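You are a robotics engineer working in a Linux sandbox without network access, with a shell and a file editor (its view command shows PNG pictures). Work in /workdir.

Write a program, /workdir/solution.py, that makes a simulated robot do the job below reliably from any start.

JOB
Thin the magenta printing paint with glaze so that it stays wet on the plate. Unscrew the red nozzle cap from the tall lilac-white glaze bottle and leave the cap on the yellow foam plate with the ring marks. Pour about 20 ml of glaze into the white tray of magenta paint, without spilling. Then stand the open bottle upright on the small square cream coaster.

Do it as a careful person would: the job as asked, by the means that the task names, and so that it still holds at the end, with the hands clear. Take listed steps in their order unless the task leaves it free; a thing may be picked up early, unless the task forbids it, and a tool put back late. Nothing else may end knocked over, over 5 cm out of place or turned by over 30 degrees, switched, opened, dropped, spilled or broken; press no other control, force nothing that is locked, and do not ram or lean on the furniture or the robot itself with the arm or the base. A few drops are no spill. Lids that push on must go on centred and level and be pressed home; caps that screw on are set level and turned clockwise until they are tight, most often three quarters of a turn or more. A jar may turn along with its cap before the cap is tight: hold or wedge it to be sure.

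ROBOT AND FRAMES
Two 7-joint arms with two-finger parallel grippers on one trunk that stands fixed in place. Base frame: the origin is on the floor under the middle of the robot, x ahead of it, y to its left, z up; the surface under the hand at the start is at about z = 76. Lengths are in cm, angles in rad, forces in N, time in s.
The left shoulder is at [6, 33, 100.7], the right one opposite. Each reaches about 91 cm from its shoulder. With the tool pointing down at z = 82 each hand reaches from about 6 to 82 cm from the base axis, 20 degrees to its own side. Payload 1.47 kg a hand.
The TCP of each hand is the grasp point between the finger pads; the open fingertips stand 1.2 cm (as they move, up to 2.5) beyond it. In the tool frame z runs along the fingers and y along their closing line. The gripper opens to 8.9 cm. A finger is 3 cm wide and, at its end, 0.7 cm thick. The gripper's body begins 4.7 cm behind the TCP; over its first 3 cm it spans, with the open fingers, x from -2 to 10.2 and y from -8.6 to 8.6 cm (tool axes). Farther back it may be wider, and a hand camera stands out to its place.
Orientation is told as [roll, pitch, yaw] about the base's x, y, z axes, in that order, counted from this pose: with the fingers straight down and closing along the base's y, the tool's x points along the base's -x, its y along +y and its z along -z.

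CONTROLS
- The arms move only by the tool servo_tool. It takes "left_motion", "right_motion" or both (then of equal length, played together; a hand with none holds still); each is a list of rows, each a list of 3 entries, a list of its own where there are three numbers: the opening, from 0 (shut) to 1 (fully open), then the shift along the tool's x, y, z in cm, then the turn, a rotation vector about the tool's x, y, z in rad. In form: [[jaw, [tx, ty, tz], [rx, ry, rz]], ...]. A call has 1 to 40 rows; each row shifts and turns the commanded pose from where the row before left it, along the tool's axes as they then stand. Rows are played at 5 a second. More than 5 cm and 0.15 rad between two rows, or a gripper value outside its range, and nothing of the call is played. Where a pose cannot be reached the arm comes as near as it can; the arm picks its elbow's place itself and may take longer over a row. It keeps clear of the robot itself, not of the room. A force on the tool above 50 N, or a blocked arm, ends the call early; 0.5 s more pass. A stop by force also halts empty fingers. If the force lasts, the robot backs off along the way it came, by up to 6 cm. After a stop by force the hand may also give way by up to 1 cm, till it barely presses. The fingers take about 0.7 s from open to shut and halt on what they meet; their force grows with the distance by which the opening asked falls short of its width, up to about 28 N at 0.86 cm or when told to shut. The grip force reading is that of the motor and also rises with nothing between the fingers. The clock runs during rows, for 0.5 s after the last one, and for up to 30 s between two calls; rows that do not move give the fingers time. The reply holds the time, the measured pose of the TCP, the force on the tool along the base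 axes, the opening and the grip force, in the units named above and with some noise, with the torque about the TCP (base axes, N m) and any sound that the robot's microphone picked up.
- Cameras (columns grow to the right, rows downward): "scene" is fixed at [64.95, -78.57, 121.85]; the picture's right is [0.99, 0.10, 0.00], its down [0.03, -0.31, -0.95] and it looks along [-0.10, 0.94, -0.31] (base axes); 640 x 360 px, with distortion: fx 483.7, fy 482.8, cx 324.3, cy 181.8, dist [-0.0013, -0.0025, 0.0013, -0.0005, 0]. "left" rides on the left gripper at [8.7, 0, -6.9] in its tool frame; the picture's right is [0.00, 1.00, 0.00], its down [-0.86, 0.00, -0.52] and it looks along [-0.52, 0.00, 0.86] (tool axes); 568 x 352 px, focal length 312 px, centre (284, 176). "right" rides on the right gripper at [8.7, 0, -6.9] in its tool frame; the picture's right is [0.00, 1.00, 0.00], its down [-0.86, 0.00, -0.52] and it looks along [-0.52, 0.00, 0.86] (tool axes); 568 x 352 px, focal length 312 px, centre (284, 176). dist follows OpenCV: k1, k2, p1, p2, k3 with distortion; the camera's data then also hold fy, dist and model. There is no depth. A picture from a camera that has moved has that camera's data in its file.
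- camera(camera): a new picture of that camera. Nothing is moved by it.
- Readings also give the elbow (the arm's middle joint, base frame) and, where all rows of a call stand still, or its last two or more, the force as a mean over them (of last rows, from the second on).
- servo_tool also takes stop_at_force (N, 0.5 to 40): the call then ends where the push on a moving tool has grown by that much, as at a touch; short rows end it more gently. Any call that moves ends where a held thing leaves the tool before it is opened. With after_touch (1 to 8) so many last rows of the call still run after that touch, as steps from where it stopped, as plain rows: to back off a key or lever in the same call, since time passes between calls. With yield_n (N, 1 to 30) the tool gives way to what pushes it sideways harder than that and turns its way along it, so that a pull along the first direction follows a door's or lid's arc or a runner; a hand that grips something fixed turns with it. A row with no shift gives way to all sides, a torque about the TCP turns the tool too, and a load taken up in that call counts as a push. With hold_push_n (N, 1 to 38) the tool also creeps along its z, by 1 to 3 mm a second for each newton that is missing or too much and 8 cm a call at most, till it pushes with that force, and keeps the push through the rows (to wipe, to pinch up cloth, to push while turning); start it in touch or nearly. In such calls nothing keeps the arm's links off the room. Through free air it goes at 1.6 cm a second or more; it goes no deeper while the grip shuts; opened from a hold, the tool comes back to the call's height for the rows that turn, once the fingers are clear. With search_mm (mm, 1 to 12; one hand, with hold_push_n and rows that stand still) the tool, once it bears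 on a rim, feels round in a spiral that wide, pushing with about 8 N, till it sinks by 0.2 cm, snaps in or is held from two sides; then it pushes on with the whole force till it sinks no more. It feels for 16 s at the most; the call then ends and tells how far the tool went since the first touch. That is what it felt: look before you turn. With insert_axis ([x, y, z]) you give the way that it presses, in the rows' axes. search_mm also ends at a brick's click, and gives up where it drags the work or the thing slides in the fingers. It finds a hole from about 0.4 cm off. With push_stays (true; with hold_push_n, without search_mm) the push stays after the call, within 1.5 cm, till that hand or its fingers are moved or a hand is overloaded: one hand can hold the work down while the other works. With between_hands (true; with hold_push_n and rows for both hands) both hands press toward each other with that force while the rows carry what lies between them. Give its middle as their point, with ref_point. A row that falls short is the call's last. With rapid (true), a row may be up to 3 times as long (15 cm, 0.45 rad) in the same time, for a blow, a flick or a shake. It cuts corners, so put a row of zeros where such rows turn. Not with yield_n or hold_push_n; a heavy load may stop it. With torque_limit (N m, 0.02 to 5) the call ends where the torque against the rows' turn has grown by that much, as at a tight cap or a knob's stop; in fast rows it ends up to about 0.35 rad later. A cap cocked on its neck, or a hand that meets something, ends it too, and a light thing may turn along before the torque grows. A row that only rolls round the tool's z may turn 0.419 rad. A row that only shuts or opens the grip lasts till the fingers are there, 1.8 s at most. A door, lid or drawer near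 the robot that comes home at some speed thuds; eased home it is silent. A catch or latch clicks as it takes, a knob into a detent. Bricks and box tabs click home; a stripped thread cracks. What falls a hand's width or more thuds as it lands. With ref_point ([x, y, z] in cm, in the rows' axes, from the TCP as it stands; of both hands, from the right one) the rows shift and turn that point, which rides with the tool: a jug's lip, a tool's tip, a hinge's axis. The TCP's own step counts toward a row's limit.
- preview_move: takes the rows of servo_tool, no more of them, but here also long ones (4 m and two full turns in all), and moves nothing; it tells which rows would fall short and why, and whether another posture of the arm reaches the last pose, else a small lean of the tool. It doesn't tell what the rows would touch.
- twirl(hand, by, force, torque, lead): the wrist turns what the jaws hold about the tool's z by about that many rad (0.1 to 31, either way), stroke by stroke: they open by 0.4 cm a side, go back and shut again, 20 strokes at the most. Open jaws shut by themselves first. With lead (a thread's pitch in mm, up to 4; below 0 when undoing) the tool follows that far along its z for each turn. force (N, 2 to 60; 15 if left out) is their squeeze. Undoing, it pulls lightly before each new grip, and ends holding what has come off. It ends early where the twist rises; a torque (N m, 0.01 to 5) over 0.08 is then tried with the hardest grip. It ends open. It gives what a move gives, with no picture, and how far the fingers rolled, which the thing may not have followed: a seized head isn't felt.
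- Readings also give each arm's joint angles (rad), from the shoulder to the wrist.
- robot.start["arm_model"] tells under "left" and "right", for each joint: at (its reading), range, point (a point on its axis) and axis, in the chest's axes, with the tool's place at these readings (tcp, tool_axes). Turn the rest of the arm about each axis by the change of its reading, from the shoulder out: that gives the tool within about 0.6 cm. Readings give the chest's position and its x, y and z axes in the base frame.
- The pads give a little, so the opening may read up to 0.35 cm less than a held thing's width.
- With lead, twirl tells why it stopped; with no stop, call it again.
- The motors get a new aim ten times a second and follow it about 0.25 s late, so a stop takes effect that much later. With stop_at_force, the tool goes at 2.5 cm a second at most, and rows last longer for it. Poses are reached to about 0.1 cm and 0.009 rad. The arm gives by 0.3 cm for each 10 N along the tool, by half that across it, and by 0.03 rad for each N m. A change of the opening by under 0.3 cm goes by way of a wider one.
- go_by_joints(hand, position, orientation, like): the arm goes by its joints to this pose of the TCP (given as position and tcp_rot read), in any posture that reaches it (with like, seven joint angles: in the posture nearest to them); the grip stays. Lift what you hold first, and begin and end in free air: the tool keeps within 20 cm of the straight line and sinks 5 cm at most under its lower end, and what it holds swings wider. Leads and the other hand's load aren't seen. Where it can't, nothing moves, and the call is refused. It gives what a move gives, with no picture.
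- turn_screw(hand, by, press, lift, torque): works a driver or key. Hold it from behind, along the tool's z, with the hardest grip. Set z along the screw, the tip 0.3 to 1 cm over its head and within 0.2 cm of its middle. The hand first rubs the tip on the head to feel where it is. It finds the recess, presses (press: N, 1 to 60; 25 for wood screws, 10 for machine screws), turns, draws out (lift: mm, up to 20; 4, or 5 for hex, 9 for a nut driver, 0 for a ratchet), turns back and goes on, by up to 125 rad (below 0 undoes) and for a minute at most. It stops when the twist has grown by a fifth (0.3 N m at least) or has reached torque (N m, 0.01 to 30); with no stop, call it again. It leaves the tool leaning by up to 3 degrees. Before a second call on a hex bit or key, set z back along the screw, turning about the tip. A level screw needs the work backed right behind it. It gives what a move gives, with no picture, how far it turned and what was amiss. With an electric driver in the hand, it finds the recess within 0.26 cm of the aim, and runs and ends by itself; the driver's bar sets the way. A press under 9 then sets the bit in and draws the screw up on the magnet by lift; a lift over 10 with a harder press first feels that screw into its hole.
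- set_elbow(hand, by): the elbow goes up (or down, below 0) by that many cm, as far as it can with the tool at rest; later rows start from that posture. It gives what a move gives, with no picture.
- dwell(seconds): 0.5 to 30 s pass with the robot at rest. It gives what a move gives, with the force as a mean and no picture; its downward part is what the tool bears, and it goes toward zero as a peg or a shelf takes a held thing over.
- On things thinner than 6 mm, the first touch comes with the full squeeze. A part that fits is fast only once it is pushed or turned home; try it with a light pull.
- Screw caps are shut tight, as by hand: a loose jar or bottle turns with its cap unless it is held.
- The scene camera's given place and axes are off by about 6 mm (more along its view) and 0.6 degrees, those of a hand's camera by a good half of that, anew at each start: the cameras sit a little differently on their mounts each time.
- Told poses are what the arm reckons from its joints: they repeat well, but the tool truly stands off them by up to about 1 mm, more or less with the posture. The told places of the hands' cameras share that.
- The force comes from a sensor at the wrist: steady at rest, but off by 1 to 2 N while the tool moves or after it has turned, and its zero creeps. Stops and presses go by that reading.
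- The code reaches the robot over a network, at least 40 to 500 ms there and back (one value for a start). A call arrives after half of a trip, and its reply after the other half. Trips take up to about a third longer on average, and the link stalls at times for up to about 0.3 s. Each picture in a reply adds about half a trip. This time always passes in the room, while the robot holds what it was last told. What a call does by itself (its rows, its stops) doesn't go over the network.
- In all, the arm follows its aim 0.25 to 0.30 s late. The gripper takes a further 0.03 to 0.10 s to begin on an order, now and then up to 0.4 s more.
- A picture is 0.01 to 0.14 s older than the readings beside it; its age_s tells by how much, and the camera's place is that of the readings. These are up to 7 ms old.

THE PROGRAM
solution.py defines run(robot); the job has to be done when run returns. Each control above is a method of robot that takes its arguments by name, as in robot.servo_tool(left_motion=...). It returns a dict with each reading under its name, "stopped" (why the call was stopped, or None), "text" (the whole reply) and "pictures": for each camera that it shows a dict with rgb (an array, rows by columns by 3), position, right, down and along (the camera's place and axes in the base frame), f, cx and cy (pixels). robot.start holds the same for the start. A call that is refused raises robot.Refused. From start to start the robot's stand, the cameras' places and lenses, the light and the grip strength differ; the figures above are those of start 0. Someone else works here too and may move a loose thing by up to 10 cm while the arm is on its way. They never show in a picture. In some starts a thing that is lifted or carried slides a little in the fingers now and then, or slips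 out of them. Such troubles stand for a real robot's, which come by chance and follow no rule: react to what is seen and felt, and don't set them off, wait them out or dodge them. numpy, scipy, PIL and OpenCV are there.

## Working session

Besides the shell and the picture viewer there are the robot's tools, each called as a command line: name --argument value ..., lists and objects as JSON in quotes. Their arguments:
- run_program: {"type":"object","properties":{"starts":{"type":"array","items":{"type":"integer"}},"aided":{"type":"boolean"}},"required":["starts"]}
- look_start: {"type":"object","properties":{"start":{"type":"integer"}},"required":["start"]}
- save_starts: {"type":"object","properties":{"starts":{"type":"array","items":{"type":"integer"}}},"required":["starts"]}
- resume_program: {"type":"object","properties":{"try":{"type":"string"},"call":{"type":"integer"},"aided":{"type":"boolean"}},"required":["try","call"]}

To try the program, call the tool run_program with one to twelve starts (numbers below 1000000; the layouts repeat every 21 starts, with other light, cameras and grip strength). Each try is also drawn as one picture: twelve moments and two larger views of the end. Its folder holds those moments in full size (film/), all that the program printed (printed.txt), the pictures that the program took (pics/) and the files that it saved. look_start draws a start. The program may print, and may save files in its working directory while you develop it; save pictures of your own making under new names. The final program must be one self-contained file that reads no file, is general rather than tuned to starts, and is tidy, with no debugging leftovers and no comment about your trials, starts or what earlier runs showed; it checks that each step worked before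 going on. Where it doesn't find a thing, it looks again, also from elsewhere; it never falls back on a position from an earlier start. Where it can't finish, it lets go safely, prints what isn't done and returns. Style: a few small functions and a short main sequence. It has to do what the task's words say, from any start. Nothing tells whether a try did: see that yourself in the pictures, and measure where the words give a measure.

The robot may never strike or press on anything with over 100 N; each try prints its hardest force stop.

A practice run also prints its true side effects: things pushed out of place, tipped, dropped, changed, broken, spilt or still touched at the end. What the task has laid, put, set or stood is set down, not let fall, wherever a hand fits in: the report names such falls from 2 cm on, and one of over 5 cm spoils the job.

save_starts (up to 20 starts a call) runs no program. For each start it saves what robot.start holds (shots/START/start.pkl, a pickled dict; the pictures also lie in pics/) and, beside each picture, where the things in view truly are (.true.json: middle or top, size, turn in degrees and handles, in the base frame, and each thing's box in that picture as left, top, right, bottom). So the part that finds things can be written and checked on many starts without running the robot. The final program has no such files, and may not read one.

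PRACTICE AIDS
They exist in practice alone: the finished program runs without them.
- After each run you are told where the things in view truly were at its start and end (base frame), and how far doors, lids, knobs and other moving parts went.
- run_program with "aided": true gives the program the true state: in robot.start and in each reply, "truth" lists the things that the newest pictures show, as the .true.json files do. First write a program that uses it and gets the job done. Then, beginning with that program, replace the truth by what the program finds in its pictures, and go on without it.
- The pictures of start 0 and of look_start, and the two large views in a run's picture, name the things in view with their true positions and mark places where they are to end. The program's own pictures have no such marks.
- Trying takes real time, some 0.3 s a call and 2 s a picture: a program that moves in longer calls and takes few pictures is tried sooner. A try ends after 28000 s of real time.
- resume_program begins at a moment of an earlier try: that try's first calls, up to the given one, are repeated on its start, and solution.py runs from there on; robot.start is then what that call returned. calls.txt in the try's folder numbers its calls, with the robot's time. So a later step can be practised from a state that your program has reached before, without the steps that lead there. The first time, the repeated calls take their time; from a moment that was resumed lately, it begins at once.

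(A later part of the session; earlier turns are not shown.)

View /workdir/pics/z.png

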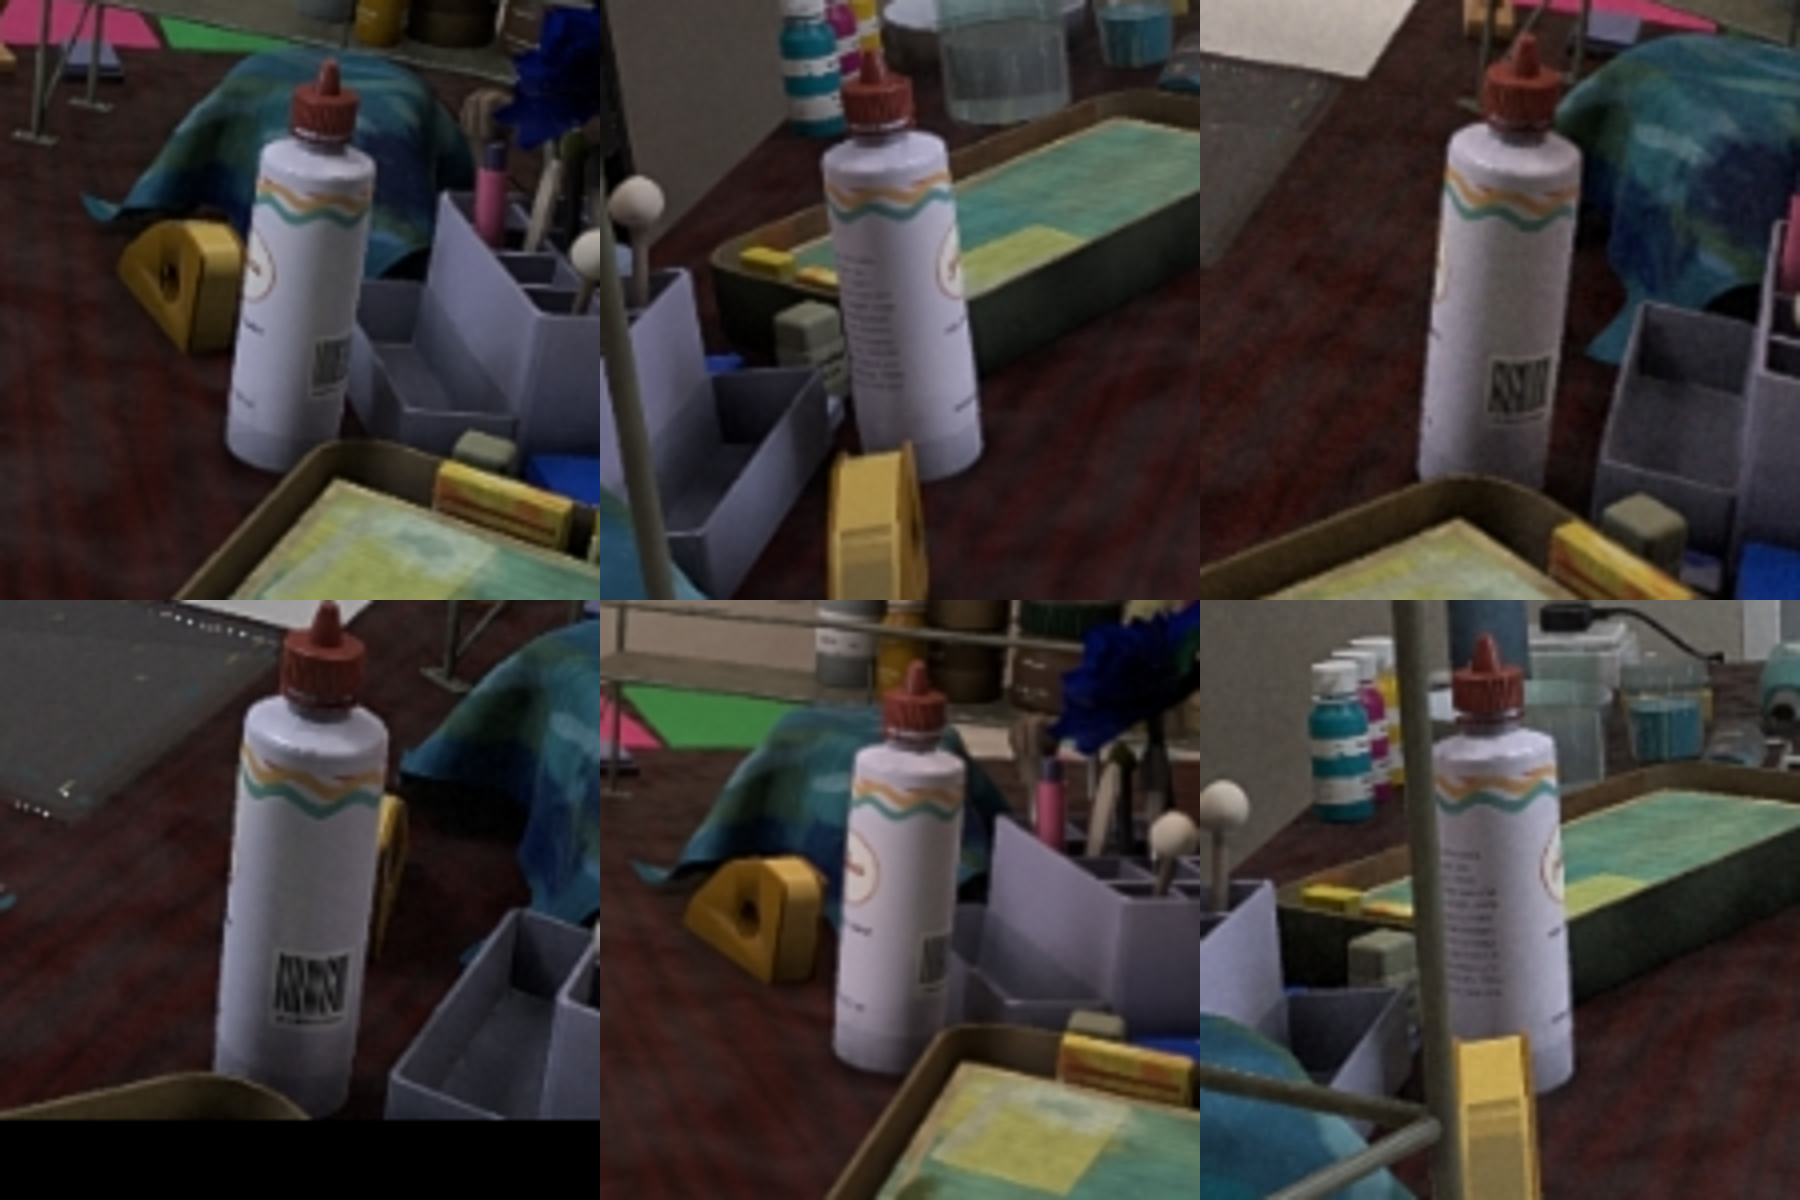

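```bash
cd /workdir; cat > kin.py <<'E'
import pickle,numpy as np
from scipy.spatial.transform import Rotation as Ro
from scipy.optimize import least_squares
M=pickle.load(open('/workdir/shots/0/start.pkl','rb'))['arm_model']
def fk(h,q,pts=False):
    m=M[h];R=np.eye(3);t=np.zeros(3);P=[]
    for a,p,q0,qi in zip(m['axis'],m['point'],m['at'],q):
        a=np.array(a);p=np.array(p);r=Ro.from_rotvec(a/np.linalg.norm(a)*(qi-q0)).as_matrix()
        P.append(R@p+t+[0,0,100.7]);t=t+R@(p-r@p);R=R@r
    o=(R@m['tcp']+t+[0,0,100.7],R@np.array(m['tool_axes']).T)
    return o+(np.array(P),) if pts else o
def ik(h,p,R,q0=None):
    m=M[h];q0=np.array(m['at'] if q0 is None else q0);lo,hi=np.array(m['range']).T
    def f(q):
        a,b=fk(h,q);return np.r_[a-p,30*Ro.from_matrix(b@R.T).as_rotvec(),0.1*(q-q0)]
    s=least_squares(f,np.clip(q0,lo+1e-3,hi-1e-3),bounds=(lo,hi))
    return s.x,np.linalg.norm(s.fun[:6])
def ori(h,p):
    return Ro.from_euler('xyz',[0,p-np.pi/2,h]).as_matrix()@np.diag([-1.,1,-1])
if __name__=='__main__':
    np.set_printoptions(precision=2,suppress=True,linewidth=150)
    for h,sy in(('left',33),('right',-33)):
        for y in(3.3,-1.7,-6.7):
            for p in (10,25,35,45):
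                P=np.array([87.7,y,87.5]);hd=np.arctan2(y-sy,81.7)
                q,e=ik(h,P,ori(hd,np.radians(p)));print(h,y,p,q,round(e,2))
        for y in (5,15):
            for p in (25,35):
                P=np.array([40,y,87.5]);hd=np.arctan2(y-sy,34)
                q,e=ik(h,P,ori(hd,np.radians(p)));print('coaster',h,y,p,q,round(e,2),fk(h,q,True)[2][4])
E
python3 kin.py
```

```text
left 3.3 10 [ 0.45  1.45 -0.36  0.82 -0.03 -0.5  -2.75] 0.0
left 3.3 25 [ 0.35  1.24 -0.08  0.97 -0.3  -0.21 -2.79] 0.0
left 3.3 35 [ 0.3   1.19  0.06  0.93 -0.21  0.06 -2.99] 0.0
left 3.3 45 [ 0.29  1.25  0.13  0.7  -0.2   0.41 -3.05] 0.0
left -1.7 10 [ 0.41  1.64 -0.08  0.4  -0.02 -0.3  -3.04] 0.34
left -1.7 25 [ 0.37  1.36  0.01  0.73 -0.26 -0.09 -2.91] 0.0
left -1.7 35 [ 0.37  1.35  0.08  0.64 -0.17  0.2  -3.05] 0.0
left -1.7 45 [ 0.35  1.42  0.24  0.4  -0.31  0.54 -3.05] 1.02
left -6.7 10 [ 0.46  1.63 -0.07  0.4  -0.01 -0.27 -3.05] 2.27
left -6.7 25 [ 0.43  1.54  0.06  0.4  -0.15  0.07 -3.05] 1.1
left -6.7 35 [ 0.42  1.48  0.15  0.4  -0.23  0.3  -3.05] 1.58
left -6.7 45 [ 0.4   1.43  0.22  0.4  -0.29  0.51 -3.05] 2.96
coaster left 5 25 [ 0.93  0.39 -0.25  2.91 -0.03 -1.28 -3.04] 0.0 [20.75 21.83 91.08]
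coaster left 5 35 [-1.23 -0.59  1.76  2.89 -0.49 -1.01 -2.43] 0.01 [24.99 23.77 96.94]
coaster left 15 25 [ 1.46 -1.2  -1.63  3.   -2.89  0.76 -1.48] 0.0 [24.03 32.03 98.55]
coaster left 15 35 [-1.27 -0.4   1.65  3.09 -0.36 -1.03 -2.67] 0.01 [20.33 29.33 96.13]
right 3.3 10 [ 0.42  1.64 -0.07  0.4  -0.01 -0.29 -3.05] 0.93
right 3.3 25 [ 0.39  1.44  0.04  0.59 -0.19 -0.02 -2.99] 0.01
right 3.3 35 [ 0.38  1.47  0.16  0.41 -0.24  0.31 -3.05] 0.18
right 3.3 45 [ 0.37  1.42  0.24  0.4  -0.31  0.53 -3.05] 1.62
right -1.7 10 [ 0.45  1.49 -0.38  0.73 -0.04 -0.46 -2.72] 0.0
right -1.7 25 [ 0.35  1.27 -0.06  0.91 -0.3  -0.18 -2.81] 0.0
right -1.7 35 [ 0.33  1.23  0.06  0.86 -0.18  0.1  -3.02] 0.0
right -1.7 45 [ 0.31  1.33  0.18  0.55 -0.25  0.48 -3.05] 0.01
right -6.7 10 [ 0.44  1.38 -0.39  0.95 -0.03 -0.57 -2.74] 0.0
right -6.7 25 [ 0.33  1.18 -0.13  1.07 -0.31 -0.26 -2.74] 0.0
right -6.7 35 [ 0.26  1.13  0.05  1.04 -0.24  0.01 -2.95] 0.0
right -6.7 45 [ 0.26  1.15  0.1   0.88 -0.17  0.33 -3.05] 0.0
coaster right 5 25 [ 1.05  0.44 -0.22  2.69 -0.04 -1.12 -3.04] 0.0 [ 23.55 -14.58  91.08]
coaster right 5 35 [ 1.05  0.26 -0.23  2.7  -0.06 -0.78 -3.05] 0.0 [ 24.12 -13.74  95.45]
coaster right 15 25 [ 1.13  0.54 -0.2   2.43 -0.05 -0.95 -3.02] 0.0 [26.01 -6.4  91.1 ]
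coaster right 15 35 [ 1.13  0.41 -0.22  2.42 -0.11 -0.65 -3.  ] 0.0 [26.72 -5.65 95.5 ]
```

```bash
cd /workdir; cat > k2.py <<'E'
from kin import *
np.set_printoptions(precision=2,suppress=True,linewidth=170)
from scipy.spatial.transform import Slerp
def path(h,q,a,b,n=8,show=2):
    S=Slerp([0,1],Ro.from_matrix([a[1],b[1]]))
    for i,t in enumerate(np.linspace(0,1,n+1)[1:]):
        q,e=ik(h,np.array(a[0])*(1-t)+np.array(b[0])*t,S(t).as_matrix(),q)
        if (i+1)%show==0: P=fk(h,q,True)[2];print('    ',q,round(e,2),'wrist',P[4],'elb',P[3])
    return q
for h,s,y in(('left',1,3.3),('right',-1,-1.7),('right',-1,-6.7)):
  for d in (10,):
    p=np.radians(30)
    hd=np.arctan2(y-33*s,81.7)-s*np.radians(d)
    u=np.array([np.cos(hd),np.sin(hd),0])
    G=np.array([87.7,y,87.5]);A=(G-25*u+[0,0,8],ori(hd,p))
    q,e=ik(h,*A,[0.3,0.5,0,2,0.3,-0.6,2.6]);print(h,y,d,q,e)
    B=(G,A[1]);q=path(h,q,A,B,show=4)
    C=(G+[-2,0,3],A[1]);q=path(h,q,B,C,2)
    print('  work');D=([48,y,92],ori(-s*1.3,p));q=path(h,q,C,D)
    print('  pour0');E=([40,y-11.3+s*6,92],ori(-s*1.57,p));q=path(h,q,D,E,show=8)
    print('  pour');F=([40,y-11.3+s*10,86],ori(-s*1.57,p+1.7));q=path(h,q,E,F)
    q=path(h,q,F,E,show=8)
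    print('  coaster');q=path(h,q,E,([40,y+11.7,87.5],E[1]),show=8)
E
python3 k2.py
```

```text
left 3.3 10 [-0.57  0.43  0.76  2.29 -0.39 -0.45  3.05] 0.002405223905134105
     [-0.15  0.76  0.5   1.79 -0.21 -0.34  2.91] 0.0 wrist [54.27 20.53 97.44] elb [ 29.73  33.94 118.66]
     [ 0.12  1.25  0.43  0.96 -0.18 -0.03  2.84] 0.0 wrist [64.93 13.86 93.54] elb [ 34.83  27.38 105.55]
     [ 0.1   1.09  0.4   1.16 -0.17 -0.08  2.89] 0.0 wrist [63.05 14.17 96.46] elb [ 33.85  28.17 110.03]
  work
     [-0.23  0.91  0.71  1.68 -0.36 -0.21  2.8 ] 0.0 wrist [55.81 17.8  97.  ] elb [ 31.73  35.47 115.47]
     [-0.55  0.87  0.97  2.02 -0.55 -0.23  2.75] 0.0 wrist [49.29 21.17 97.51] elb [ 29.05  41.97 117.27]
     [-0.84  0.92  1.2   2.28 -0.7  -0.16  2.68] 0.0 wrist [43.26 23.9  98.08] elb [ 25.97  47.89 117.  ]
     [-1.08  1.02  1.38  2.51 -0.8  -0.02  2.59] 0.0 wrist [37.55 25.93 98.75] elb [ 22.54  53.15 115.06]
  pour0
     [-1.02  1.16  1.44  2.55 -0.82  0.14  2.48] 0.0 wrist [35.33 22.38 99.13] elb [ 24.69  53.33 111.81]
  pour
     [-0.97  0.85  1.59  2.44 -0.73  0.46  2.67] 0.0 wrist [ 36.53  18.88 106.6 ] elb [ 22.64  48.11 120.22]
     [-0.75  0.61  1.56  2.25 -0.65  0.84  2.77] 0.0 wrist [ 37.2   11.77 111.81] elb [ 21.93  40.65 124.66]
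     [-0.27  0.59  1.27  1.98 -0.71  1.29  2.88] 0.0 wrist [ 38.04   2.58 113.2 ] elb [ 24.21  32.9  124.25]
     [ 0.18  0.77  1.    1.66 -0.83  1.76  2.96] 0.0 wrist [ 38.66  -7.05 110.15] elb [ 27.23  24.7  119.85]
     [-1.02  1.27  1.44  2.51 -1.05  0.23  2.65] 0.0 wrist [36.42 22.73 98.52] elb [ 25.11  54.34 108.79]
  coaster
     [-1.66  1.55  1.41  2.65 -0.87  0.7   2.13] 0.0 wrist [33.53 38.38 96.35] elb [  8.5   62.66 100.38]
right -1.7 10 [-0.53  0.44  0.74  2.27 -0.39 -0.44  3.05] 0.0023117681381077926
     [-0.12  0.78  0.49  1.76 -0.22 -0.32  2.91] 0.0 wrist [ 54.6  -19.57  97.43] elb [ 29.98 -33.36 118.32]
     [ 0.15  1.28  0.44  0.89 -0.19  0.01  2.84] 0.0 wrist [ 65.11 -12.65  93.55] elb [ 34.79 -26.51 104.56]
     [ 0.12  1.11  0.4   1.12 -0.18 -0.06  2.9 ] 0.0 wrist [ 63.26 -13.01  96.45] elb [ 33.94 -27.44 109.3 ]
  work
     [-0.19  0.92  0.69  1.64 -0.36 -0.2   2.81] 0.0 wrist [ 56.03 -16.52  96.99] elb [ 31.98 -34.53 115.15]
     [-0.49  0.87  0.95  1.99 -0.54 -0.23  2.76] 0.0 wrist [ 49.51 -19.79  97.48] elb [ 29.48 -40.8  117.24]
     [-0.78  0.9   1.17  2.26 -0.69 -0.18  2.7 ] 0.0 wrist [ 43.49 -22.47  98.01] elb [ 26.66 -46.46 117.36]
     [-1.01  0.99  1.35  2.49 -0.8  -0.07  2.62] 0.0 wrist [ 37.78 -24.47  98.62] elb [ 23.62 -51.55 115.91]
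  pour0
     [-1.79  1.51  1.59  2.64 -0.64  0.83  2.04] 0.0 wrist [ 33.21 -42.09 101.35] elb [  4.79 -62.68 102.58]
  pour
     [-1.71  1.21  1.78  2.61 -0.73  0.91  2.26] 0.0 wrist [ 34.12 -38.3  107.74] elb [  7.22 -60.44 112.17]
     [-1.6   0.9   1.91  2.55 -0.78  1.04  2.45] 0.0 wrist [ 35.14 -31.57 112.05] elb [ 10.3  -54.97 120.32]
     [-1.4   0.55  1.9   2.45 -0.78  1.18  2.58] 0.0 wrist [ 35.96 -22.69 112.99] elb [ 13.33 -45.9  126.5 ]
     [-0.76  0.39  1.43  2.31 -0.85  1.43  2.74] 0.0 wrist [ 37.04 -13.57 109.85] elb [ 18.12 -37.27 127.55]
     [-1.78  1.64  1.58  2.62 -0.78  0.92  2.15] 0.0 wrist [ 33.61 -42.43 100.76] elb [  4.99 -62.67  98.59]
  coaster
     [-0.61  1.17  1.19  2.28 -1.38 -0.02  3.04] 0.0 wrist [ 39.21 -15.15  93.29] elb [ 31.53 -44.83 110.4 ]
right -6.7 10 [-0.65  0.41  0.79  2.33 -0.4  -0.46  3.05] 0.0026240457624864193
     [-0.21  0.74  0.52  1.84 -0.2  -0.36  2.88] 0.0 wrist [ 53.6  -22.53  97.47] elb [ 29.16 -35.19 119.27]
     [ 0.06  1.19  0.42  1.07 -0.16 -0.08  2.83] 0.0 wrist [ 64.53 -16.35  93.56] elb [ 34.77 -29.06 107.2 ]
     [ 0.05  1.04  0.4   1.25 -0.14 -0.12  2.87] 0.0 wrist [ 62.61 -16.59  96.5 ] elb [ 33.6  -29.69 111.32]
  work
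     [-0.31  0.89  0.74  1.74 -0.36 -0.23  2.78] 0.0 wrist [ 55.34 -20.49  97.05] elb [ 31.13 -37.45 116.01]
     [-0.66  0.88  1.02  2.06 -0.56 -0.21  2.71] 0.0 wrist [ 48.81 -24.05  97.61] elb [ 27.98 -44.45 117.17]
     [-0.97  0.97  1.26  2.32 -0.71 -0.1   2.62] 0.0 wrist [ 42.78 -26.9   98.27] elb [ 24.23 -50.84 116.04]
     [-1.22  1.11  1.42  2.54 -0.79  0.08  2.5 ] 0.0 wrist [ 37.07 -29.    99.08] elb [ 19.89 -56.18 113.17]
  pour0
     [-1.9   1.53  1.61  2.58 -0.58  0.98  1.94] 0.0 wrist [ 32.9  -46.74 101.95] elb [  1.46 -62.38 102.13]
  pour
     [-1.84  1.25  1.79  2.59 -0.7   1.02  2.14] 0.0 wrist [ 33.57 -42.68 108.18] elb [  3.63 -60.81 111.04]
     [-1.75  0.96  1.93  2.56 -0.79  1.1   2.33] 0.0 wrist [ 34.49 -35.97 112.17] elb [  6.77 -56.39 119.09]
     [-1.59  0.63  1.96  2.51 -0.85  1.2   2.5 ] 0.0 wrist [ 35.45 -27.35 112.91] elb [ 10.56 -48.6  125.63]
     [-1.4   0.05  1.89  2.44 -0.67  1.17  2.49] 0.0 wrist [ 35.38 -17.79 109.26] elb [ 10.88 -31.98 130.04]
     [-1.91  1.45  1.61  2.59 -0.49  0.94  1.87] 0.0 wrist [ 32.73 -46.5  102.37] elb [  1.37 -62.15 104.55]
  coaster
     [-0.8   1.07  1.28  2.53 -0.58 -0.06  2.26] 0.0 wrist [ 34.12 -18.79  95.65] elb [ 28.04 -48.49 113.35]
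```

```bash
cd /workdir; cat > lib.py <<'E'
import numpy as np, cv2, pickle
from scipy.spatial.transform import Rotation
np.set_printoptions(precision=3,suppress=True,linewidth=170)
DOWN=np.diag([-1.,1,-1]); UP=np.array([0,0,1.])
def turn(v): return Rotation.from_rotvec(v).as_matrix()
def facing(heading,pitch,camera_up=True):
    R=Rotation.from_euler('xyz',[0,pitch-90,heading],degrees=True).as_matrix()@DOWN
    return R@np.diag([-1.,-1,1]) if camera_up else R
class Arm:
    def __init__(s,rig,name):
        s.rig=rig;s.name=name;s.side=1 if name=='left' else -1
        s.jaw=0.0 if s.read('grasp_force')>8 else min(1,s.read('finger_gap')/8.9)
    def read(s,k): return s.rig.last[f'{s.name}_{k}']
    @property
    def p(s): return np.array(s.read('position'))
    @property
    def R(s): return Rotation.from_euler('xyz',s.read('tcp_rot')).as_matrix()@DOWN
    def follow(s,poses,**kw):
        p,R=s.p,s.R;rows=[]
        for q,Q in poses:
            rows.append([s.jaw,(R.T@(q-p)).tolist(),Rotation.from_matrix(R.T@Q).as_rotvec().tolist()]);p,R=q,Q
        for i in range(0,len(rows),40):
            r=s.rig.call('servo_tool',**{s.name+'_motion':rows[i:i+40]},**kw)
            if r['stopped']: break
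        return r
    def move(s,p,R=None,speed=12,spin=0.45,**kw):
        p0,R0=s.p,s.R;p=np.array(p,float)
        w=np.zeros(3) if R is None else Rotation.from_matrix(R@R0.T).as_rotvec()
        n=int(np.ceil(5*max(np.linalg.norm(p-p0)/speed,np.linalg.norm(w)/spin)))+1
        t=np.arange(1,n+1)/n;t=t*t*(3-2*t)
        return s.follow([(p0+k*(p-p0),turn(k*w)@R0) for k in t],**kw)
    def grip(s,gap):
        s.jaw=min(1.,gap/8.9)
        return s.rig.call('servo_tool',**{s.name+'_motion':[[s.jaw,[0,0,0],[0,0,0]]]*3})
    def swing(s,p,R,like):
        return s.rig.call('go_by_joints',hand=s.name,position=list(map(float,p)),orientation=Rotation.from_matrix(R@DOWN).as_euler('xyz').tolist(),like=like)
class Rig:
    def __init__(s,robot):
        s.robot=robot;s.last=dict(robot.start);s.left=Arm(s,'left');s.right=Arm(s,'right');s.n=0;s.verbose=True
    def call(s,name,**kw):
        r=getattr(s.robot,name)(**kw);s.last.update(r);s.n+=1
        if s.verbose: print('---',s.n,name,list(r.get('pictures',{})),r['text'].replace('\n',' | '))
        return r
    def look(s,cam,tag=None):
        r=s.robot.camera(camera=cam);s.n+=1;s.truth=r.get('truth')
        if tag: pickle.dump((r['pictures'][cam],s.truth),open(tag+'.pkl','wb'))
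        return r['pictures'][cam]
def true(t,name): return [x for x in t if name in x['name']]
E
cat > e1.py <<'E'
def run(robot):
    g=Rig(robot);print(robot.start['truth'])
    tr=robot.start['truth'];tr=tr['things'] if isinstance(tr,dict) else tr
    b=np.array(true(tr,'bottle')[0]['centre']);b[2]=76
    for a in (g.left,g.right):
        a.swing([62,a.side*15,108],facing(-a.side*22,10),[0.3,0.3,0,2,0,-0.6,0])
        g.look(a.name,'far_'+a.name);print(g.truth)
    g.look('scene')
    a=g.left if b[1]>0 else g.right
    h=np.arctan2(b[1]-33*a.side,b[0]-6);u=np.array([np.cos(h),np.sin(h),0]);R=facing(np.degrees(h),18)
    G=b+11.5*UP
    a.move(G-9*u+5*UP,R);g.look(a.name,'near');g.look('scene')
    a.move(G-0.3*u,R,speed=6,stop_at_force=6);g.look(a.name,'at')
    g.call('dwell',seconds=2)
    a.grip(0);g.look('scene')
    a.move(G-2*u+4*UP,R,speed=5)
    for i in range(3): g.call('dwell',seconds=3)
    g.look(a.name,'held')
    S=np.array([45,b[1]+1.5,87.5]);R=facing(np.degrees(np.arctan2(S[1]-33*a.side,S[0]-6)),18)
    a.move(S+3*UP,R);g.look('scene')
    a.move(S-0.6*UP,R,speed=2,stop_at_force=4)
    a.grip(8.9);g.look('scene');print(g.truth)
E
cat lib.py e1.py > solution.py
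```

```text
(no output)
```

run_program --starts '[0]' --aided true

```text
start 0: the program ran to its end; ended at 46 s after 23 calls; force stops 0; side effects: none; picture: runs/002_start0/film.png
truly, at the start (base frame, cm): glaze bottle middle [87.7, 3.3, 84.7], turned -86.0 degrees; paint tray middle [40.0, -8.0, 77.0], turned -90.0 degrees; blank pulpboard coaster middle [40.0, 15.0, 76.1], turned -90.0 degrees; paint tray middle [55.5, -23.5, 77.0], turned -88.0 degrees; craft foam plate middle [58.6, -1.2, 76.3], turned -90.0 degrees
truly, at the end (base frame, cm): glaze bottle middle [45.3, 4.7, 84.7], turned -102.0 degrees; paint tray middle [40.0, -8.0, 77.0], turned -90.0 degrees; blank pulpboard coaster middle [40.0, 15.0, 76.1], turned -90.0 degrees; nozzle cap middle [45.3, 4.7, 93.7], turned -102.0 degrees; craft foam plate middle [58.6, -1.2, 76.3], turned -90.0 degrees; gel printing plate middle [61.7, 29.5, 76.6], turned -90.0 degrees; paint tray middle [55.5, -23.5, 77.0], turned -88.0 degrees; monoprint middle [87.0, -19.6, 79.1], its own corners [[88.0, -5.1, 79.1], [74.2, -26.4, 79.1], [86.0, -34.1, 79.1], [99.8, -12.8, 79.1]], 100% lying open; print offcut middle [88.1, -11.3, 79.2], its own corners [[89.3, -5.9, 79.1], [83.0, -13.7, 79.1], [86.9, -16.8, 79.2], [93.2, -9.0, 79.1]], 100% lying open; paper pad middle [87.0, -19.6, 77.7], turned -123.0 degrees; print tray middle [87.0, -19.6, 78.2], turned -123.0 degrees; tape dispenser middle [85.3, 17.8, 79.1], turned -78.0 degrees; texture stamp middle [93.8, -6.9, 78.6], turned -123.0 degrees
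 -0.2, -0.5] | right_mean force: [-0.21, -0.16, -0.43] | right_wrist_torque: [0.06, -0.08, 0.01] | right_finger_gap: 8.89 | right_grasp_force: 0.0 | right_joint angles: [1.414, 1.052, -1.709, 2.325, -0.572, -1.237, 1.354] | right_elbow: [15.1, -9.0, 115.8] | left joints allow a turn about the tool's z of: [5.061, -5.061] | chest position: [0.0, -0.01, 100.7] | chest axes: [[1.0, 0.0, 0.0], [0.0, 1.0, 0.0], [0.0, 0.0, 1.0]]
[{'name': 'glaze bottle', 'centre': [45.3, 4.7, 84.7], 'size': [4.8, 4.8, 17.4], 'yaw': -102.0, 'tilt': 0, 'foot_top_z': [76.0, 93.4]}, {'name': 'paint tray', 'centre': [40.0, -8.0, 77.0], 'size': [14.5, 9.0, 2.0], 'yaw': -90.0, 'tilt': 0, 'foot_top_z': [76.0, 78.0]}, {'name': 'blank pulpboard coaster', 'centre': [40.0, 15.0, 76.1], 'size': [9.5, 9.5, 0.3], 'yaw': -90.0, 'tilt': 0, 'foot_top_z': [76.0, 76.3]}, {'name': 'nozzle cap', 'centre': [45.3, 4.7, 93.7], 'size': [2.7, 2.7, 3.0], 'yaw': -102.0, 'tilt': 0, 'foot_top_z': [92.2, 95.2]}, {'name': 'craft foam plate', 'centre': [58.6, -1.2, 76.3], 'size': [22.9, 15.2, 0.7], 'yaw': -90.0, 'tilt': 0, 'foot_top_z': [76.0, 76.7]}, {'name': 'gel printing plate', 'centre': [61.7, 29.5, 76.6], 'size': [27.0, 21.6, 1.2], 'yaw': -90.0, 'tilt': 0, 'foot_top_z': [76.0, 77.2]}, {'name': 'paint tray', 'centre': [55.5, -23.5, 77.0], 'size': [14.5, 9.0, 2.0], 'yaw': -88.0, 'tilt': 0, 'foot_top_z': [76.0, 78.0]}, {'name': 'monoprint', 'centre': [87.0, -19.6, 79.1], 'corners': [[99.8, -12.8, 79.1], [88.0, -5.1, 79.1], [74.2, -26.4, 79.1], [86.0, -34.1, 79.1]], 'top_z': 79.2, 'own_corners': [[88.0, -5.1, 79.1], [74.2, -26.4, 79.1], [86.0, -34.1, 79.1], [99.8, -12.8, 79.1]], 'lies_open': 1.0}, {'name': 'print offcut', 'centre': [88.1, -11.3, 79.2], 'corners': [[93.2, -9.0, 79.1], [89.3, -5.9, 79.1], [83.0, -13.7, 79.1],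 [86.9, -16.8, 79.2]], 'top_z': 79.2, 'own_corners': [[89.3, -5.9, 79.1], [83.0, -13.7, 79.1], [86.9, -16.8, 79.2], [93.2, -9.0, 79.1]], 'lies_open': 1.0}, {'name': 'paper pad', 'centre': [87.0, -19.6, 77.7], 'size': [27.0, 15.0, 2.7], 'yaw': -123.0, 'tilt': 0, 'foot_top_z': [76.4, 79.1]}, {'name': 'print tray', 'centre': [87.0, -19.6, 78.2], 'size': [31.0, 16.8, 4.5], 'yaw': -123.0, 'tilt': 0, 'foot_top_z': [76.0, 80.5]}, {'name': 'tape dispenser', 'centre': [85.3, 17.8, 79.1], 'size': [10.8, 2.6, 6.3], 'yaw': -78.0, 'tilt': 0, 'foot_top_z': [76.0, 82.3]}, {'name': 'texture stamp', 'centre': [93.8, -6.9, 78.6], 'size': [1.2, 5.0, 4.4], 'yaw': -123.0, 'tilt': 0, 'foot_top_z': [76.4, 80.8]}]
```

```bash
cd /workdir; ls -R runs/002_start0; cat runs/002_start0/calls.txt | cut -c1-200; grep -e '^---' runs/002_start0/printed.txt | sed 's/| right_position.*right_elbow[^|]*//; s/| chest pos.*1.0\]\]//; s/left_//g'
```

```text
runs/002_start0:
at.pkl
calls.txt
far_left.pkl
far_right.pkl
film
film.png
held.pkl
near.pkl
pics
printed.txt
solution.py

runs/002_start0/film:
00_0s.png
01_5s.png
02_10s.png
03_11s.png
04_14s.png
05_19s.png
06_24s.png
07_29s.png
08_36s.png
09_41s.png
10_46s.png
11_46s.png

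runs/002_start0/pics:
000_left.json
000_left.png
000_right.json
000_right.png
000_scene.json
000_scene.png
003_left.json
003_left.png
006_right.json
006_right.png
007_scene.json
007_scene.png
009_left.json
009_left.png
010_scene.json
010_scene.png
012_left.json
012_left.png
016_scene.json
016_scene.png
023_left.json
023_left.png
025_scene.json
025_scene.png
028_scene.json
028_scene.png
1 5.2 s go_by_joints
2 5.3 s camera
3 10.5 s go_by_joints
4 10.6 s camera
5 10.8 s camera
6 13.9 s servo_tool
7 14.0 s camera
8 14.2 s camera
9 19.1 s servo_tool
10 19.2 s camera
11 21.9 s dwell
12 23.6 s servo_tool
13 23.7 s camera
14 25.6 s servo_tool
15 29.2 s dwell
16 32.9 s dwell
17 36.5 s dwell
18 36.6 s camera
19 41.1 s servo_tool
20 41.2 s camera
21 44.0 s servo_tool
22 45.7 s servo_tool
23 45.8 s camera
--- 1 go_by_joints [] time_s: 5.2 | position: [62.03, 15.02, 108.0] | tcp_rot: [-0.002, 1.391, 2.751] | contact_force: [-0.6, 0.1, -0.4] | wrist_torque: [-0.09, -0.06, 0.04] | finger_gap: 8.89 | grasp_force: 0.2 | joint angles: [1.405, 1.052, -1.712, 2.316, -0.586, -1.244, 1.365] | elbow: [15.3, 9.1, 115.91] 
--- 3 go_by_joints [] time_s: 10.5 | position: [62.02, 15.02, 108.01] | tcp_rot: [-0.003, 1.393, 2.749] | contact_force: [-0.6, 0.5, -0.6] | wrist_torque: [-0.11, -0.09, 0.0] | finger_gap: 8.89 | grasp_force: 0.1 | joint angles: [1.405, 1.051, -1.71, 2.316, -0.586, -1.244, 1.365] | elbow: [15.3, 9.1, 115.91] 
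--- 6 servo_tool [] time_s: 13.9 | position: [79.33, 6.4, 92.56] | tcp_rot: [0.012, 1.259, 2.804] | contact_force: [-0.5, 0.0, -0.6] | wrist_torque: [-0.09, -0.09, 0.04] | finger_gap: 8.89 | grasp_force: 0.0 | joint angles: [0.956, 1.297, -1.255, 1.534, -0.452, -0.798, 1.464] | elbow: [26.59, 12.49, 107.09] | left joints allow a turn about the tool's z of: [5.585, -5.585] 
--- 9 servo_tool [] time_s: 19.1 | position: [87.47, 3.46, 87.57] | tcp_rot: [-0.016, 1.255, 2.78] | contact_force: [0.1, 0.2, -0.2] | wrist_torque: [-0.01, -0.01, -0.03] | finger_gap: 8.89 | grasp_force: 0.0 | joint angles: [0.541, 1.452, -0.995, 0.761, -0.641, -0.431, 1.552] | elbow: [33.49, 21.59, 101.31] | left joints allow a turn about the tool's z of: [5.411, -5.236] 
--- 11 dwell [] time_s: 21.9 | position: [87.47, 3.48, 87.59] | tcp_rot: [-0.016, 1.255, 2.78] | contact_force: [0.1, 0.1, -0.2] | mean force: [0.04, 0.31, -0.17] | wrist_torque: [-0.02, -0.03, -0.02] | finger_gap: 8.89 | grasp_force: 0.0 | joint angles: [0.541, 1.452, -0.995, 0.763, -0.641, -0.433, 1.552] | elbow: [33.49, 21.59, 101.31] 
--- 12 servo_tool [] time_s: 23.6 | position: [87.43, 3.46, 87.61] | tcp_rot: [-0.007, 1.259, 2.788] | contact_force: [-0.1, -1.0, 2.0] | mean force: [-0.07, -0.43, 0.6] | wrist_torque: [-0.09, -0.08, -0.03] | finger_gap: 4.72 | grasp_force: 28.4 | joint angles: [0.546, 1.456, -1.007, 0.768, -0.621, -0.44, 1.548] | elbow: [33.51, 21.51, 101.32] | left joints allow a turn about the tool's z of: [5.411, -5.236] 
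--- 14 servo_tool [] time_s: 25.6 | position: [85.85, 4.04, 91.44] | tcp_rot: [-0.011, 1.255, 2.784] | contact_force: [0.0, -0.1, -3.0] | wrist_torque: [0.0, -0.03, 0.02] | finger_gap: 4.68 | grasp_force: 27.2 | joint angles: [0.665, 1.335, -1.059, 1.012, -0.628, -0.536, 1.539] | elbow: [31.69, 18.6, 105.0] | left joints allow a turn about the tool's z of: [6.109, -6.109] 
--- 15 dwell [] time_s: 29.2 | position: [85.85, 4.02, 91.44] | tcp_rot: [-0.012, 1.255, 2.784] | contact_force: [-0.2, 0.3, -3.1] | mean force: [-0.03, 0.17, -3.06] | wrist_torque: [-0.02, -0.03, -0.03] | finger_gap: 4.68 | grasp_force: 27.4 | joint angles: [0.665, 1.337, -1.059, 1.011, -0.628, -0.534, 1.539] | elbow: [31.69, 18.6, 105.0] 
--- 16 dwell [] time_s: 32.9 | position: [85.85, 4.02, 91.45] | tcp_rot: [-0.012, 1.255, 2.784] | contact_force: [0.0, 0.2, -3.0] | mean force: [-0.21, 0.18, -3.11] | wrist_torque: [-0.01, -0.01, -0.03] | finger_gap: 4.68 | grasp_force: 27.7 | joint angles: [0.665, 1.337, -1.059, 1.011, -0.628, -0.534, 1.539] | elbow: [31.69, 18.6, 105.0] 
--- 17 dwell [] time_s: 36.5 | position: [85.85, 4.02, 91.44] | tcp_rot: [-0.012, 1.255, 2.784] | contact_force: [0.1, 0.2, -3.1] | mean force: [0.02, 0.27, -3.05] | wrist_torque: [-0.01, -0.02, -0.02] | finger_gap: 4.68 | grasp_force: 27.5 | joint angles: [0.665, 1.337, -1.059, 1.011, -0.628, -0.534, 1.539] | elbow: [31.69, 18.6, 105.0] 
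--- 19 servo_tool [] time_s: 41.1 | position: [44.97, 4.65, 90.51] | tcp_rot: [0.0, 1.257, 2.522] | contact_force: [0.2, 0.1, -3.1] | wrist_torque: [-0.01, -0.01, -0.02] | finger_gap: 4.68 | grasp_force: 27.3 | joint angles: [1.836, 1.278, -1.365, 2.754, -0.204, -1.421, 1.251] | elbow: [3.51, 4.3, 108.1] | left joints allow a turn about the tool's z of: [5.061, -2.967] 
--- 21 servo_tool [] time_s: 44.0 | position: [45.02, 4.86, 87.54] | tcp_rot: [-0.003, 1.259, 2.512] | contact_force: [-0.2, 0.0, -0.5] | wrist_torque: [0.03, -0.01, 0.01] | finger_gap: 4.68 | grasp_force: 27.7 | joint angles: [1.782, 1.34, -1.246, 2.726, -0.091, -1.466, 1.244] | elbow: [4.81, 3.7, 105.7] | left joints allow a turn about the tool's z of: [5.061, -5.061]  | stopped in row 11 (left hand): the force on the tool changed by as much as was asked; the commanded pose now lies on the row's line, as far along as the tool got
--- 22 servo_tool [] time_s: 45.7 | position: [45.03, 4.86, 87.55] | tcp_rot: [-0.005, 1.258, 2.508] | contact_force: [-0.3, 0.1, 0.0] | mean force: [-0.18, 0.16, -0.01] | wrist_torque: [-0.01, -0.02, 0.02] | finger_gap: 8.85 | grasp_force: 0.1 | joint angles: [1.782, 1.34, -1.246, 2.726, -0.091, -1.466, 1.244] | elbow: [4.81, 3.7, 105.7] | left joints allow a turn about the tool's z of: [5.061, -5.061] 
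```

View /workdir/runs/002_start0/film.png

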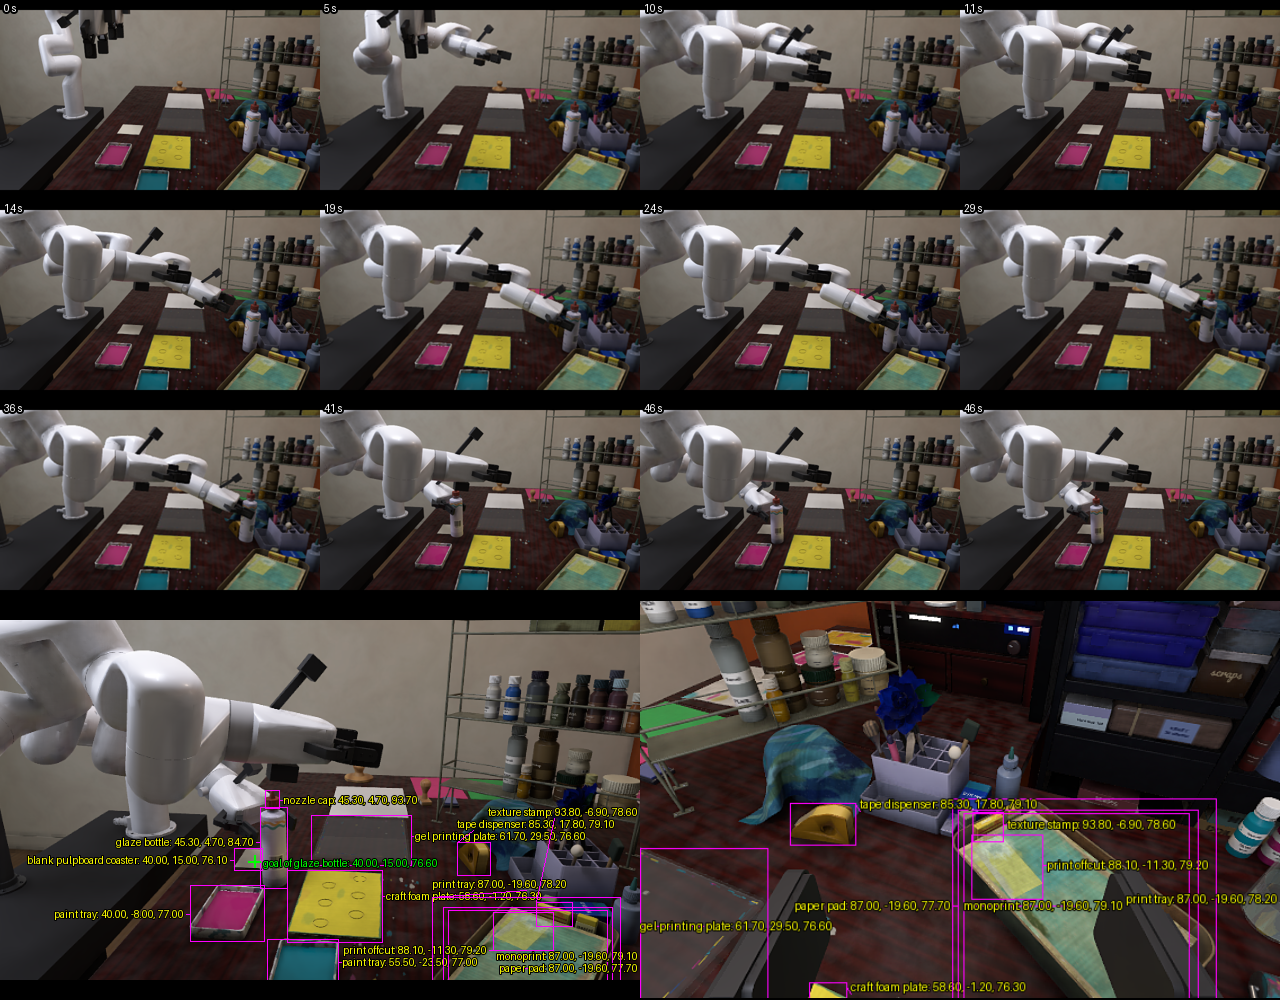

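```bash
cd /workdir; cat > mont.py <<'E'
import sys
from PIL import Image,ImageDraw
# mont.py out cols scale files...
out,cols,sc=sys.argv[1],int(sys.argv[2]),float(sys.argv[3]);fs=sys.argv[4:]
ims=[Image.open(f).convert('RGB') for f in fs]
w=int(max(i.width for i in ims)*sc);h=int(max(i.height for i in ims)*sc)
W=Image.new('RGB',(w*cols,h*((len(ims)+cols-1)//cols)))
for k,(i,f) in enumerate(zip(ims,fs)):
    i=i.resize((int(i.width*sc),int(i.height*sc)),Image.BICUBIC);ImageDraw.Draw(i).text((3,3),f.replace('runs/','').replace('/pics',''),fill=(255,255,0))
    W.paste(i,(k%cols*w,k//cols*h))
W.save(out)
E
R=runs/002_start0/pics; python3 mont.py pics/m.png 3 1 $R/003_left.png $R/006_right.png $R/009_left.png $R/012_left.png $R/023_left.png $R/016_scene.png
```

```text
(no output)
```

View /workdir/pics/m.png

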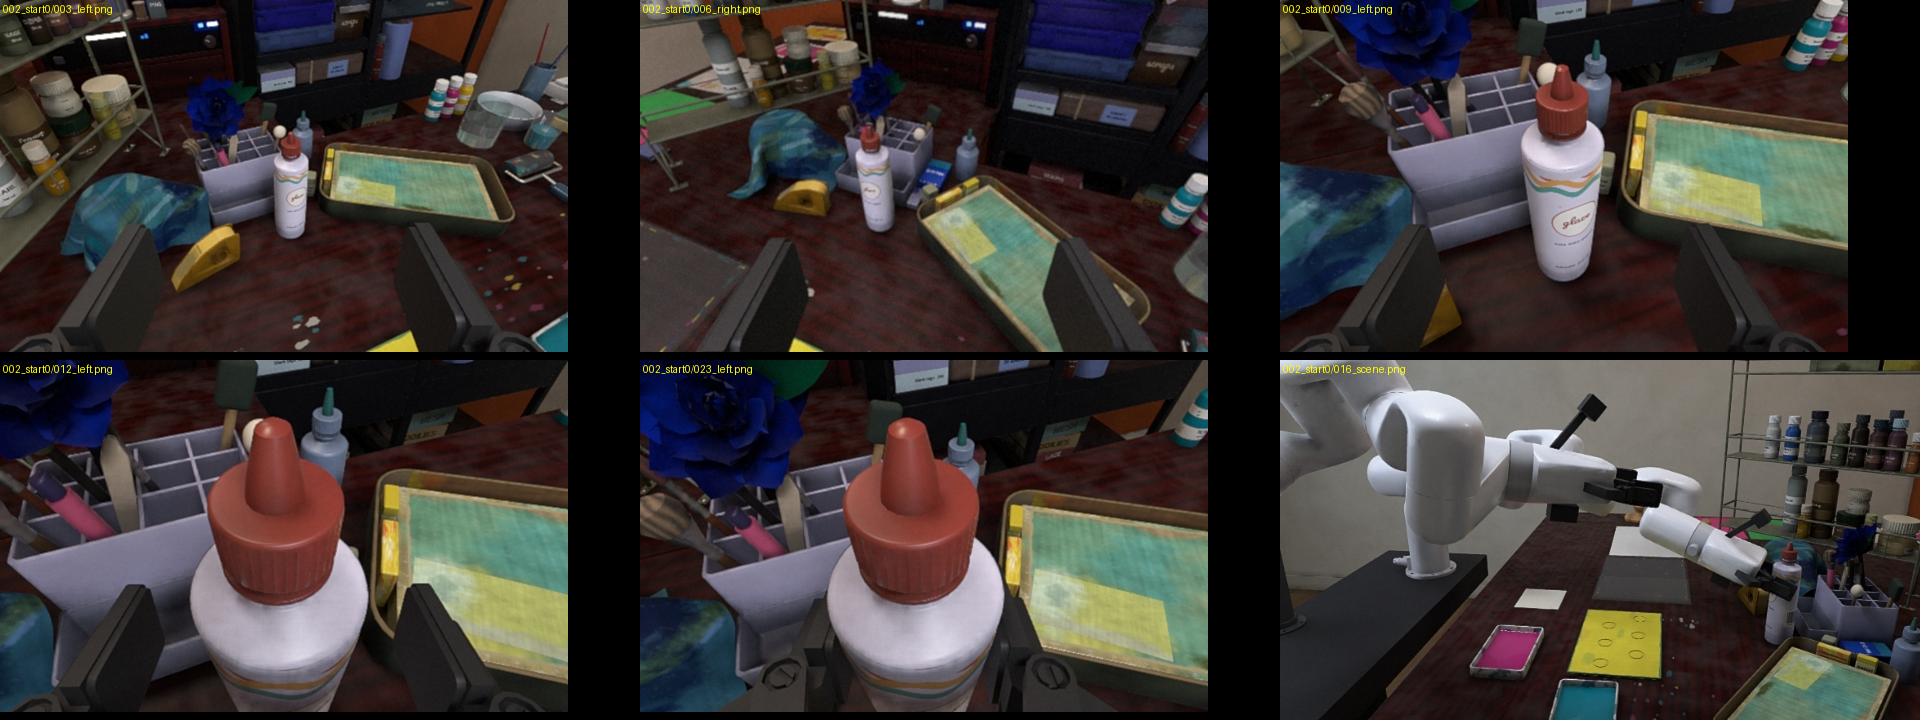

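```bash
cd /workdir; cat > k3.py <<'E'
from kin import *
from lib import facing,turn,DOWN
np.set_printoptions(precision=2,suppress=True,linewidth=170)
from scipy.spatial.transform import Slerp
def go(h,q,p,R,tag,n=10):
    a=fk(h,q);S=Slerp([0,1],Ro.from_matrix([a[1],R]));em=0;j6=9
    for t in np.linspace(0,1,n+1)[1:]:
        q,e=ik(h,a[0]*(1-t)+np.array(p)*t,S(t).as_matrix(),q);em=max(em,e);j6=min(j6,q[5])
    P=fk(h,q,True)[2];print('  %-8s'%tag,q,'e %.2f j6 %.2f'%(em,j6),'wrist',P[4].round(0),'elb',P[3].round(0))
    return q
for h,s,y in(('left',1,3.3),('right',-1,-1.7),('right',-1,-6.7)):
    print(h,y)
    q=np.array(M[h]['at'])
    q=go(h,q,[58,s*20,108],facing(-s*60,25),'look')
    hd=np.degrees(np.arctan2(y-33*s,81.7))-s*25;u=np.array([np.cos(np.radians(hd)),np.sin(np.radians(hd)),0]);G=np.array([87.7,y,88])
    q=go(h,q,G-12*u+[0,0,7],facing(hd,18),'pre')
    q=go(h,q,G,facing(hd,18),'grasp')
    q=go(h,q,[45,y+1.5,90],facing(-s*100,18),'spot')
    if s<0:
        q=go(h,q,[45,y+1.5,86],facing(-s*105,3),'hold')
        for d in (1,-1):
          q1=go(h,q,[40-d*3,y-11.3,90],facing(90,3),'pour0')
          q2=go(h,q1,[40-d*8,y-11.3,86],turn([0,d*1.4,0])@facing(90,3),'pour')
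        q=go(h,q1,[40,y+11.7,86],facing(115,3),'coaster')
E
python3 k3.py
```

```text
left 3.3
  look     [ 0.64 -0.17 -0.65  2.21  1.29  0.88 -1.88] e 0.00 j6 0.88 wrist [ 41.  35. 121.] elb [  7.  36. 130.]
  pre      [ 0.56  0.71 -0.52  1.57  2.1   0.82 -2.11] e 0.00 j6 0.82 wrist [ 59.  23. 106.] elb [ 26.  23. 120.]
  grasp    [ 0.5   1.25 -0.5   0.84  2.12  0.65 -1.86] e 0.00 j6 0.65 wrist [66. 14. 98.] elb [ 33.  21. 106.]
  spot     [ 0.63  0.32 -0.51  2.26  1.46  1.45 -2.54] e 0.00 j6 0.80 wrist [ 44.  27. 104.] elb [ 18.  27. 127.]
right -1.7
  look     [ 0.62 -0.16 -0.63  2.21  1.29  0.88 -1.88] e 0.00 j6 0.88 wrist [ 41. -35. 121.] elb [  7. -36. 130.]
  pre      [ 0.56  0.72 -0.49  1.54  2.09  0.81 -2.1 ] e 0.00 j6 0.81 wrist [ 59. -22. 106.] elb [ 27. -23. 120.]
  grasp    [ 0.49  1.29 -0.49  0.77  2.09  0.63 -1.82] e 0.00 j6 0.63 wrist [ 66. -13.  97.] elb [ 33. -21. 104.]
  spot     [ 0.68  0.33 -0.43  2.23  1.54  1.38 -2.51] e 0.00 j6 0.78 wrist [ 44. -22. 103.] elb [ 18. -26. 127.]
  hold     [ 0.52  0.65 -0.35  2.08  1.61  1.73 -2.7 ] e 0.00 j6 1.42 wrist [ 48. -25.  94.] elb [ 26. -24. 121.]
  pour0    [ 0.42  0.23 -0.57  2.63  1.46  1.68 -2.83] e 0.00 j6 1.68 wrist [ 35. -37.  99.] elb [ 17. -31. 128.]
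  pour     [ 0.41  0.4  -0.56  2.67  1.42  1.79 -1.64] e 0.00 j6 1.69 wrist [ 33. -38.  94.] elb [ 21. -29. 126.]
  pour0    [ 0.4   0.36 -0.54  2.43  1.52  1.74 -2.76] e 0.00 j6 1.73 wrist [ 40. -37.  98.] elb [ 21. -30. 126.]
  pour     [-1.49  1.82  1.23  2.37 -0.35  0.58 -3.05] e 0.01 j6 0.54 wrist [ 39. -37.  87.] elb [ 13. -60.  92.]
  coaster  [ 0.66  0.69 -0.25  1.98  1.65  1.65 -2.64] e 0.00 j6 1.65 wrist [ 47. -14.  94.] elb [ 25. -20. 120.]
right -6.7
  look     [ 0.62 -0.16 -0.63  2.21  1.29  0.88 -1.88] e 0.00 j6 0.88 wrist [ 41. -35. 121.] elb [  7. -36. 130.]
  pre      [ 0.53  0.67 -0.52  1.63  2.11  0.83 -2.14] e 0.00 j6 0.83 wrist [ 58. -25. 107.] elb [ 26. -24. 121.]
  grasp    [ 0.48  1.18 -0.48  0.95  2.15  0.67 -1.93] e 0.00 j6 0.67 wrist [ 66. -17.  98.] elb [ 33. -22. 107.]
  spot     [ 0.61  0.31 -0.49  2.26  1.45  1.45 -2.54] e 0.00 j6 0.82 wrist [ 44. -27. 104.] elb [ 18. -27. 127.]
  hold     [ 0.45  0.64 -0.4   2.1   1.52  1.79 -2.73] e 0.00 j6 1.49 wrist [ 48. -29.  94.] elb [ 26. -26. 121.]
  pour0    [ 0.33  0.27 -0.65  2.58  1.32  1.77 -2.85] e 0.00 j6 1.77 wrist [ 35. -42.  99.] elb [ 18. -32. 128.]
  pour     [ 0.34  0.45 -0.67  2.62  1.27  1.87 -1.68] e 0.00 j6 1.77 wrist [ 33. -43.  94.] elb [ 23. -31. 125.]
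  pour0    [ 0.31  0.4  -0.6   2.39  1.41  1.82 -2.78] e 0.00 j6 1.80 wrist [ 40. -42.  98.] elb [ 22. -31. 126.]
  pour     [-1.6   1.81  1.24  2.33 -0.35  0.74 -3.05] e 0.00 j6 0.69 wrist [ 39. -42.  87.] elb [ 10. -61.  92.]
  coaster  [ 0.6   0.65 -0.29  2.05  1.56  1.71 -2.69] e 0.00 j6 1.71 wrist [ 47. -18.  94.] elb [ 25. -22. 121.]
```

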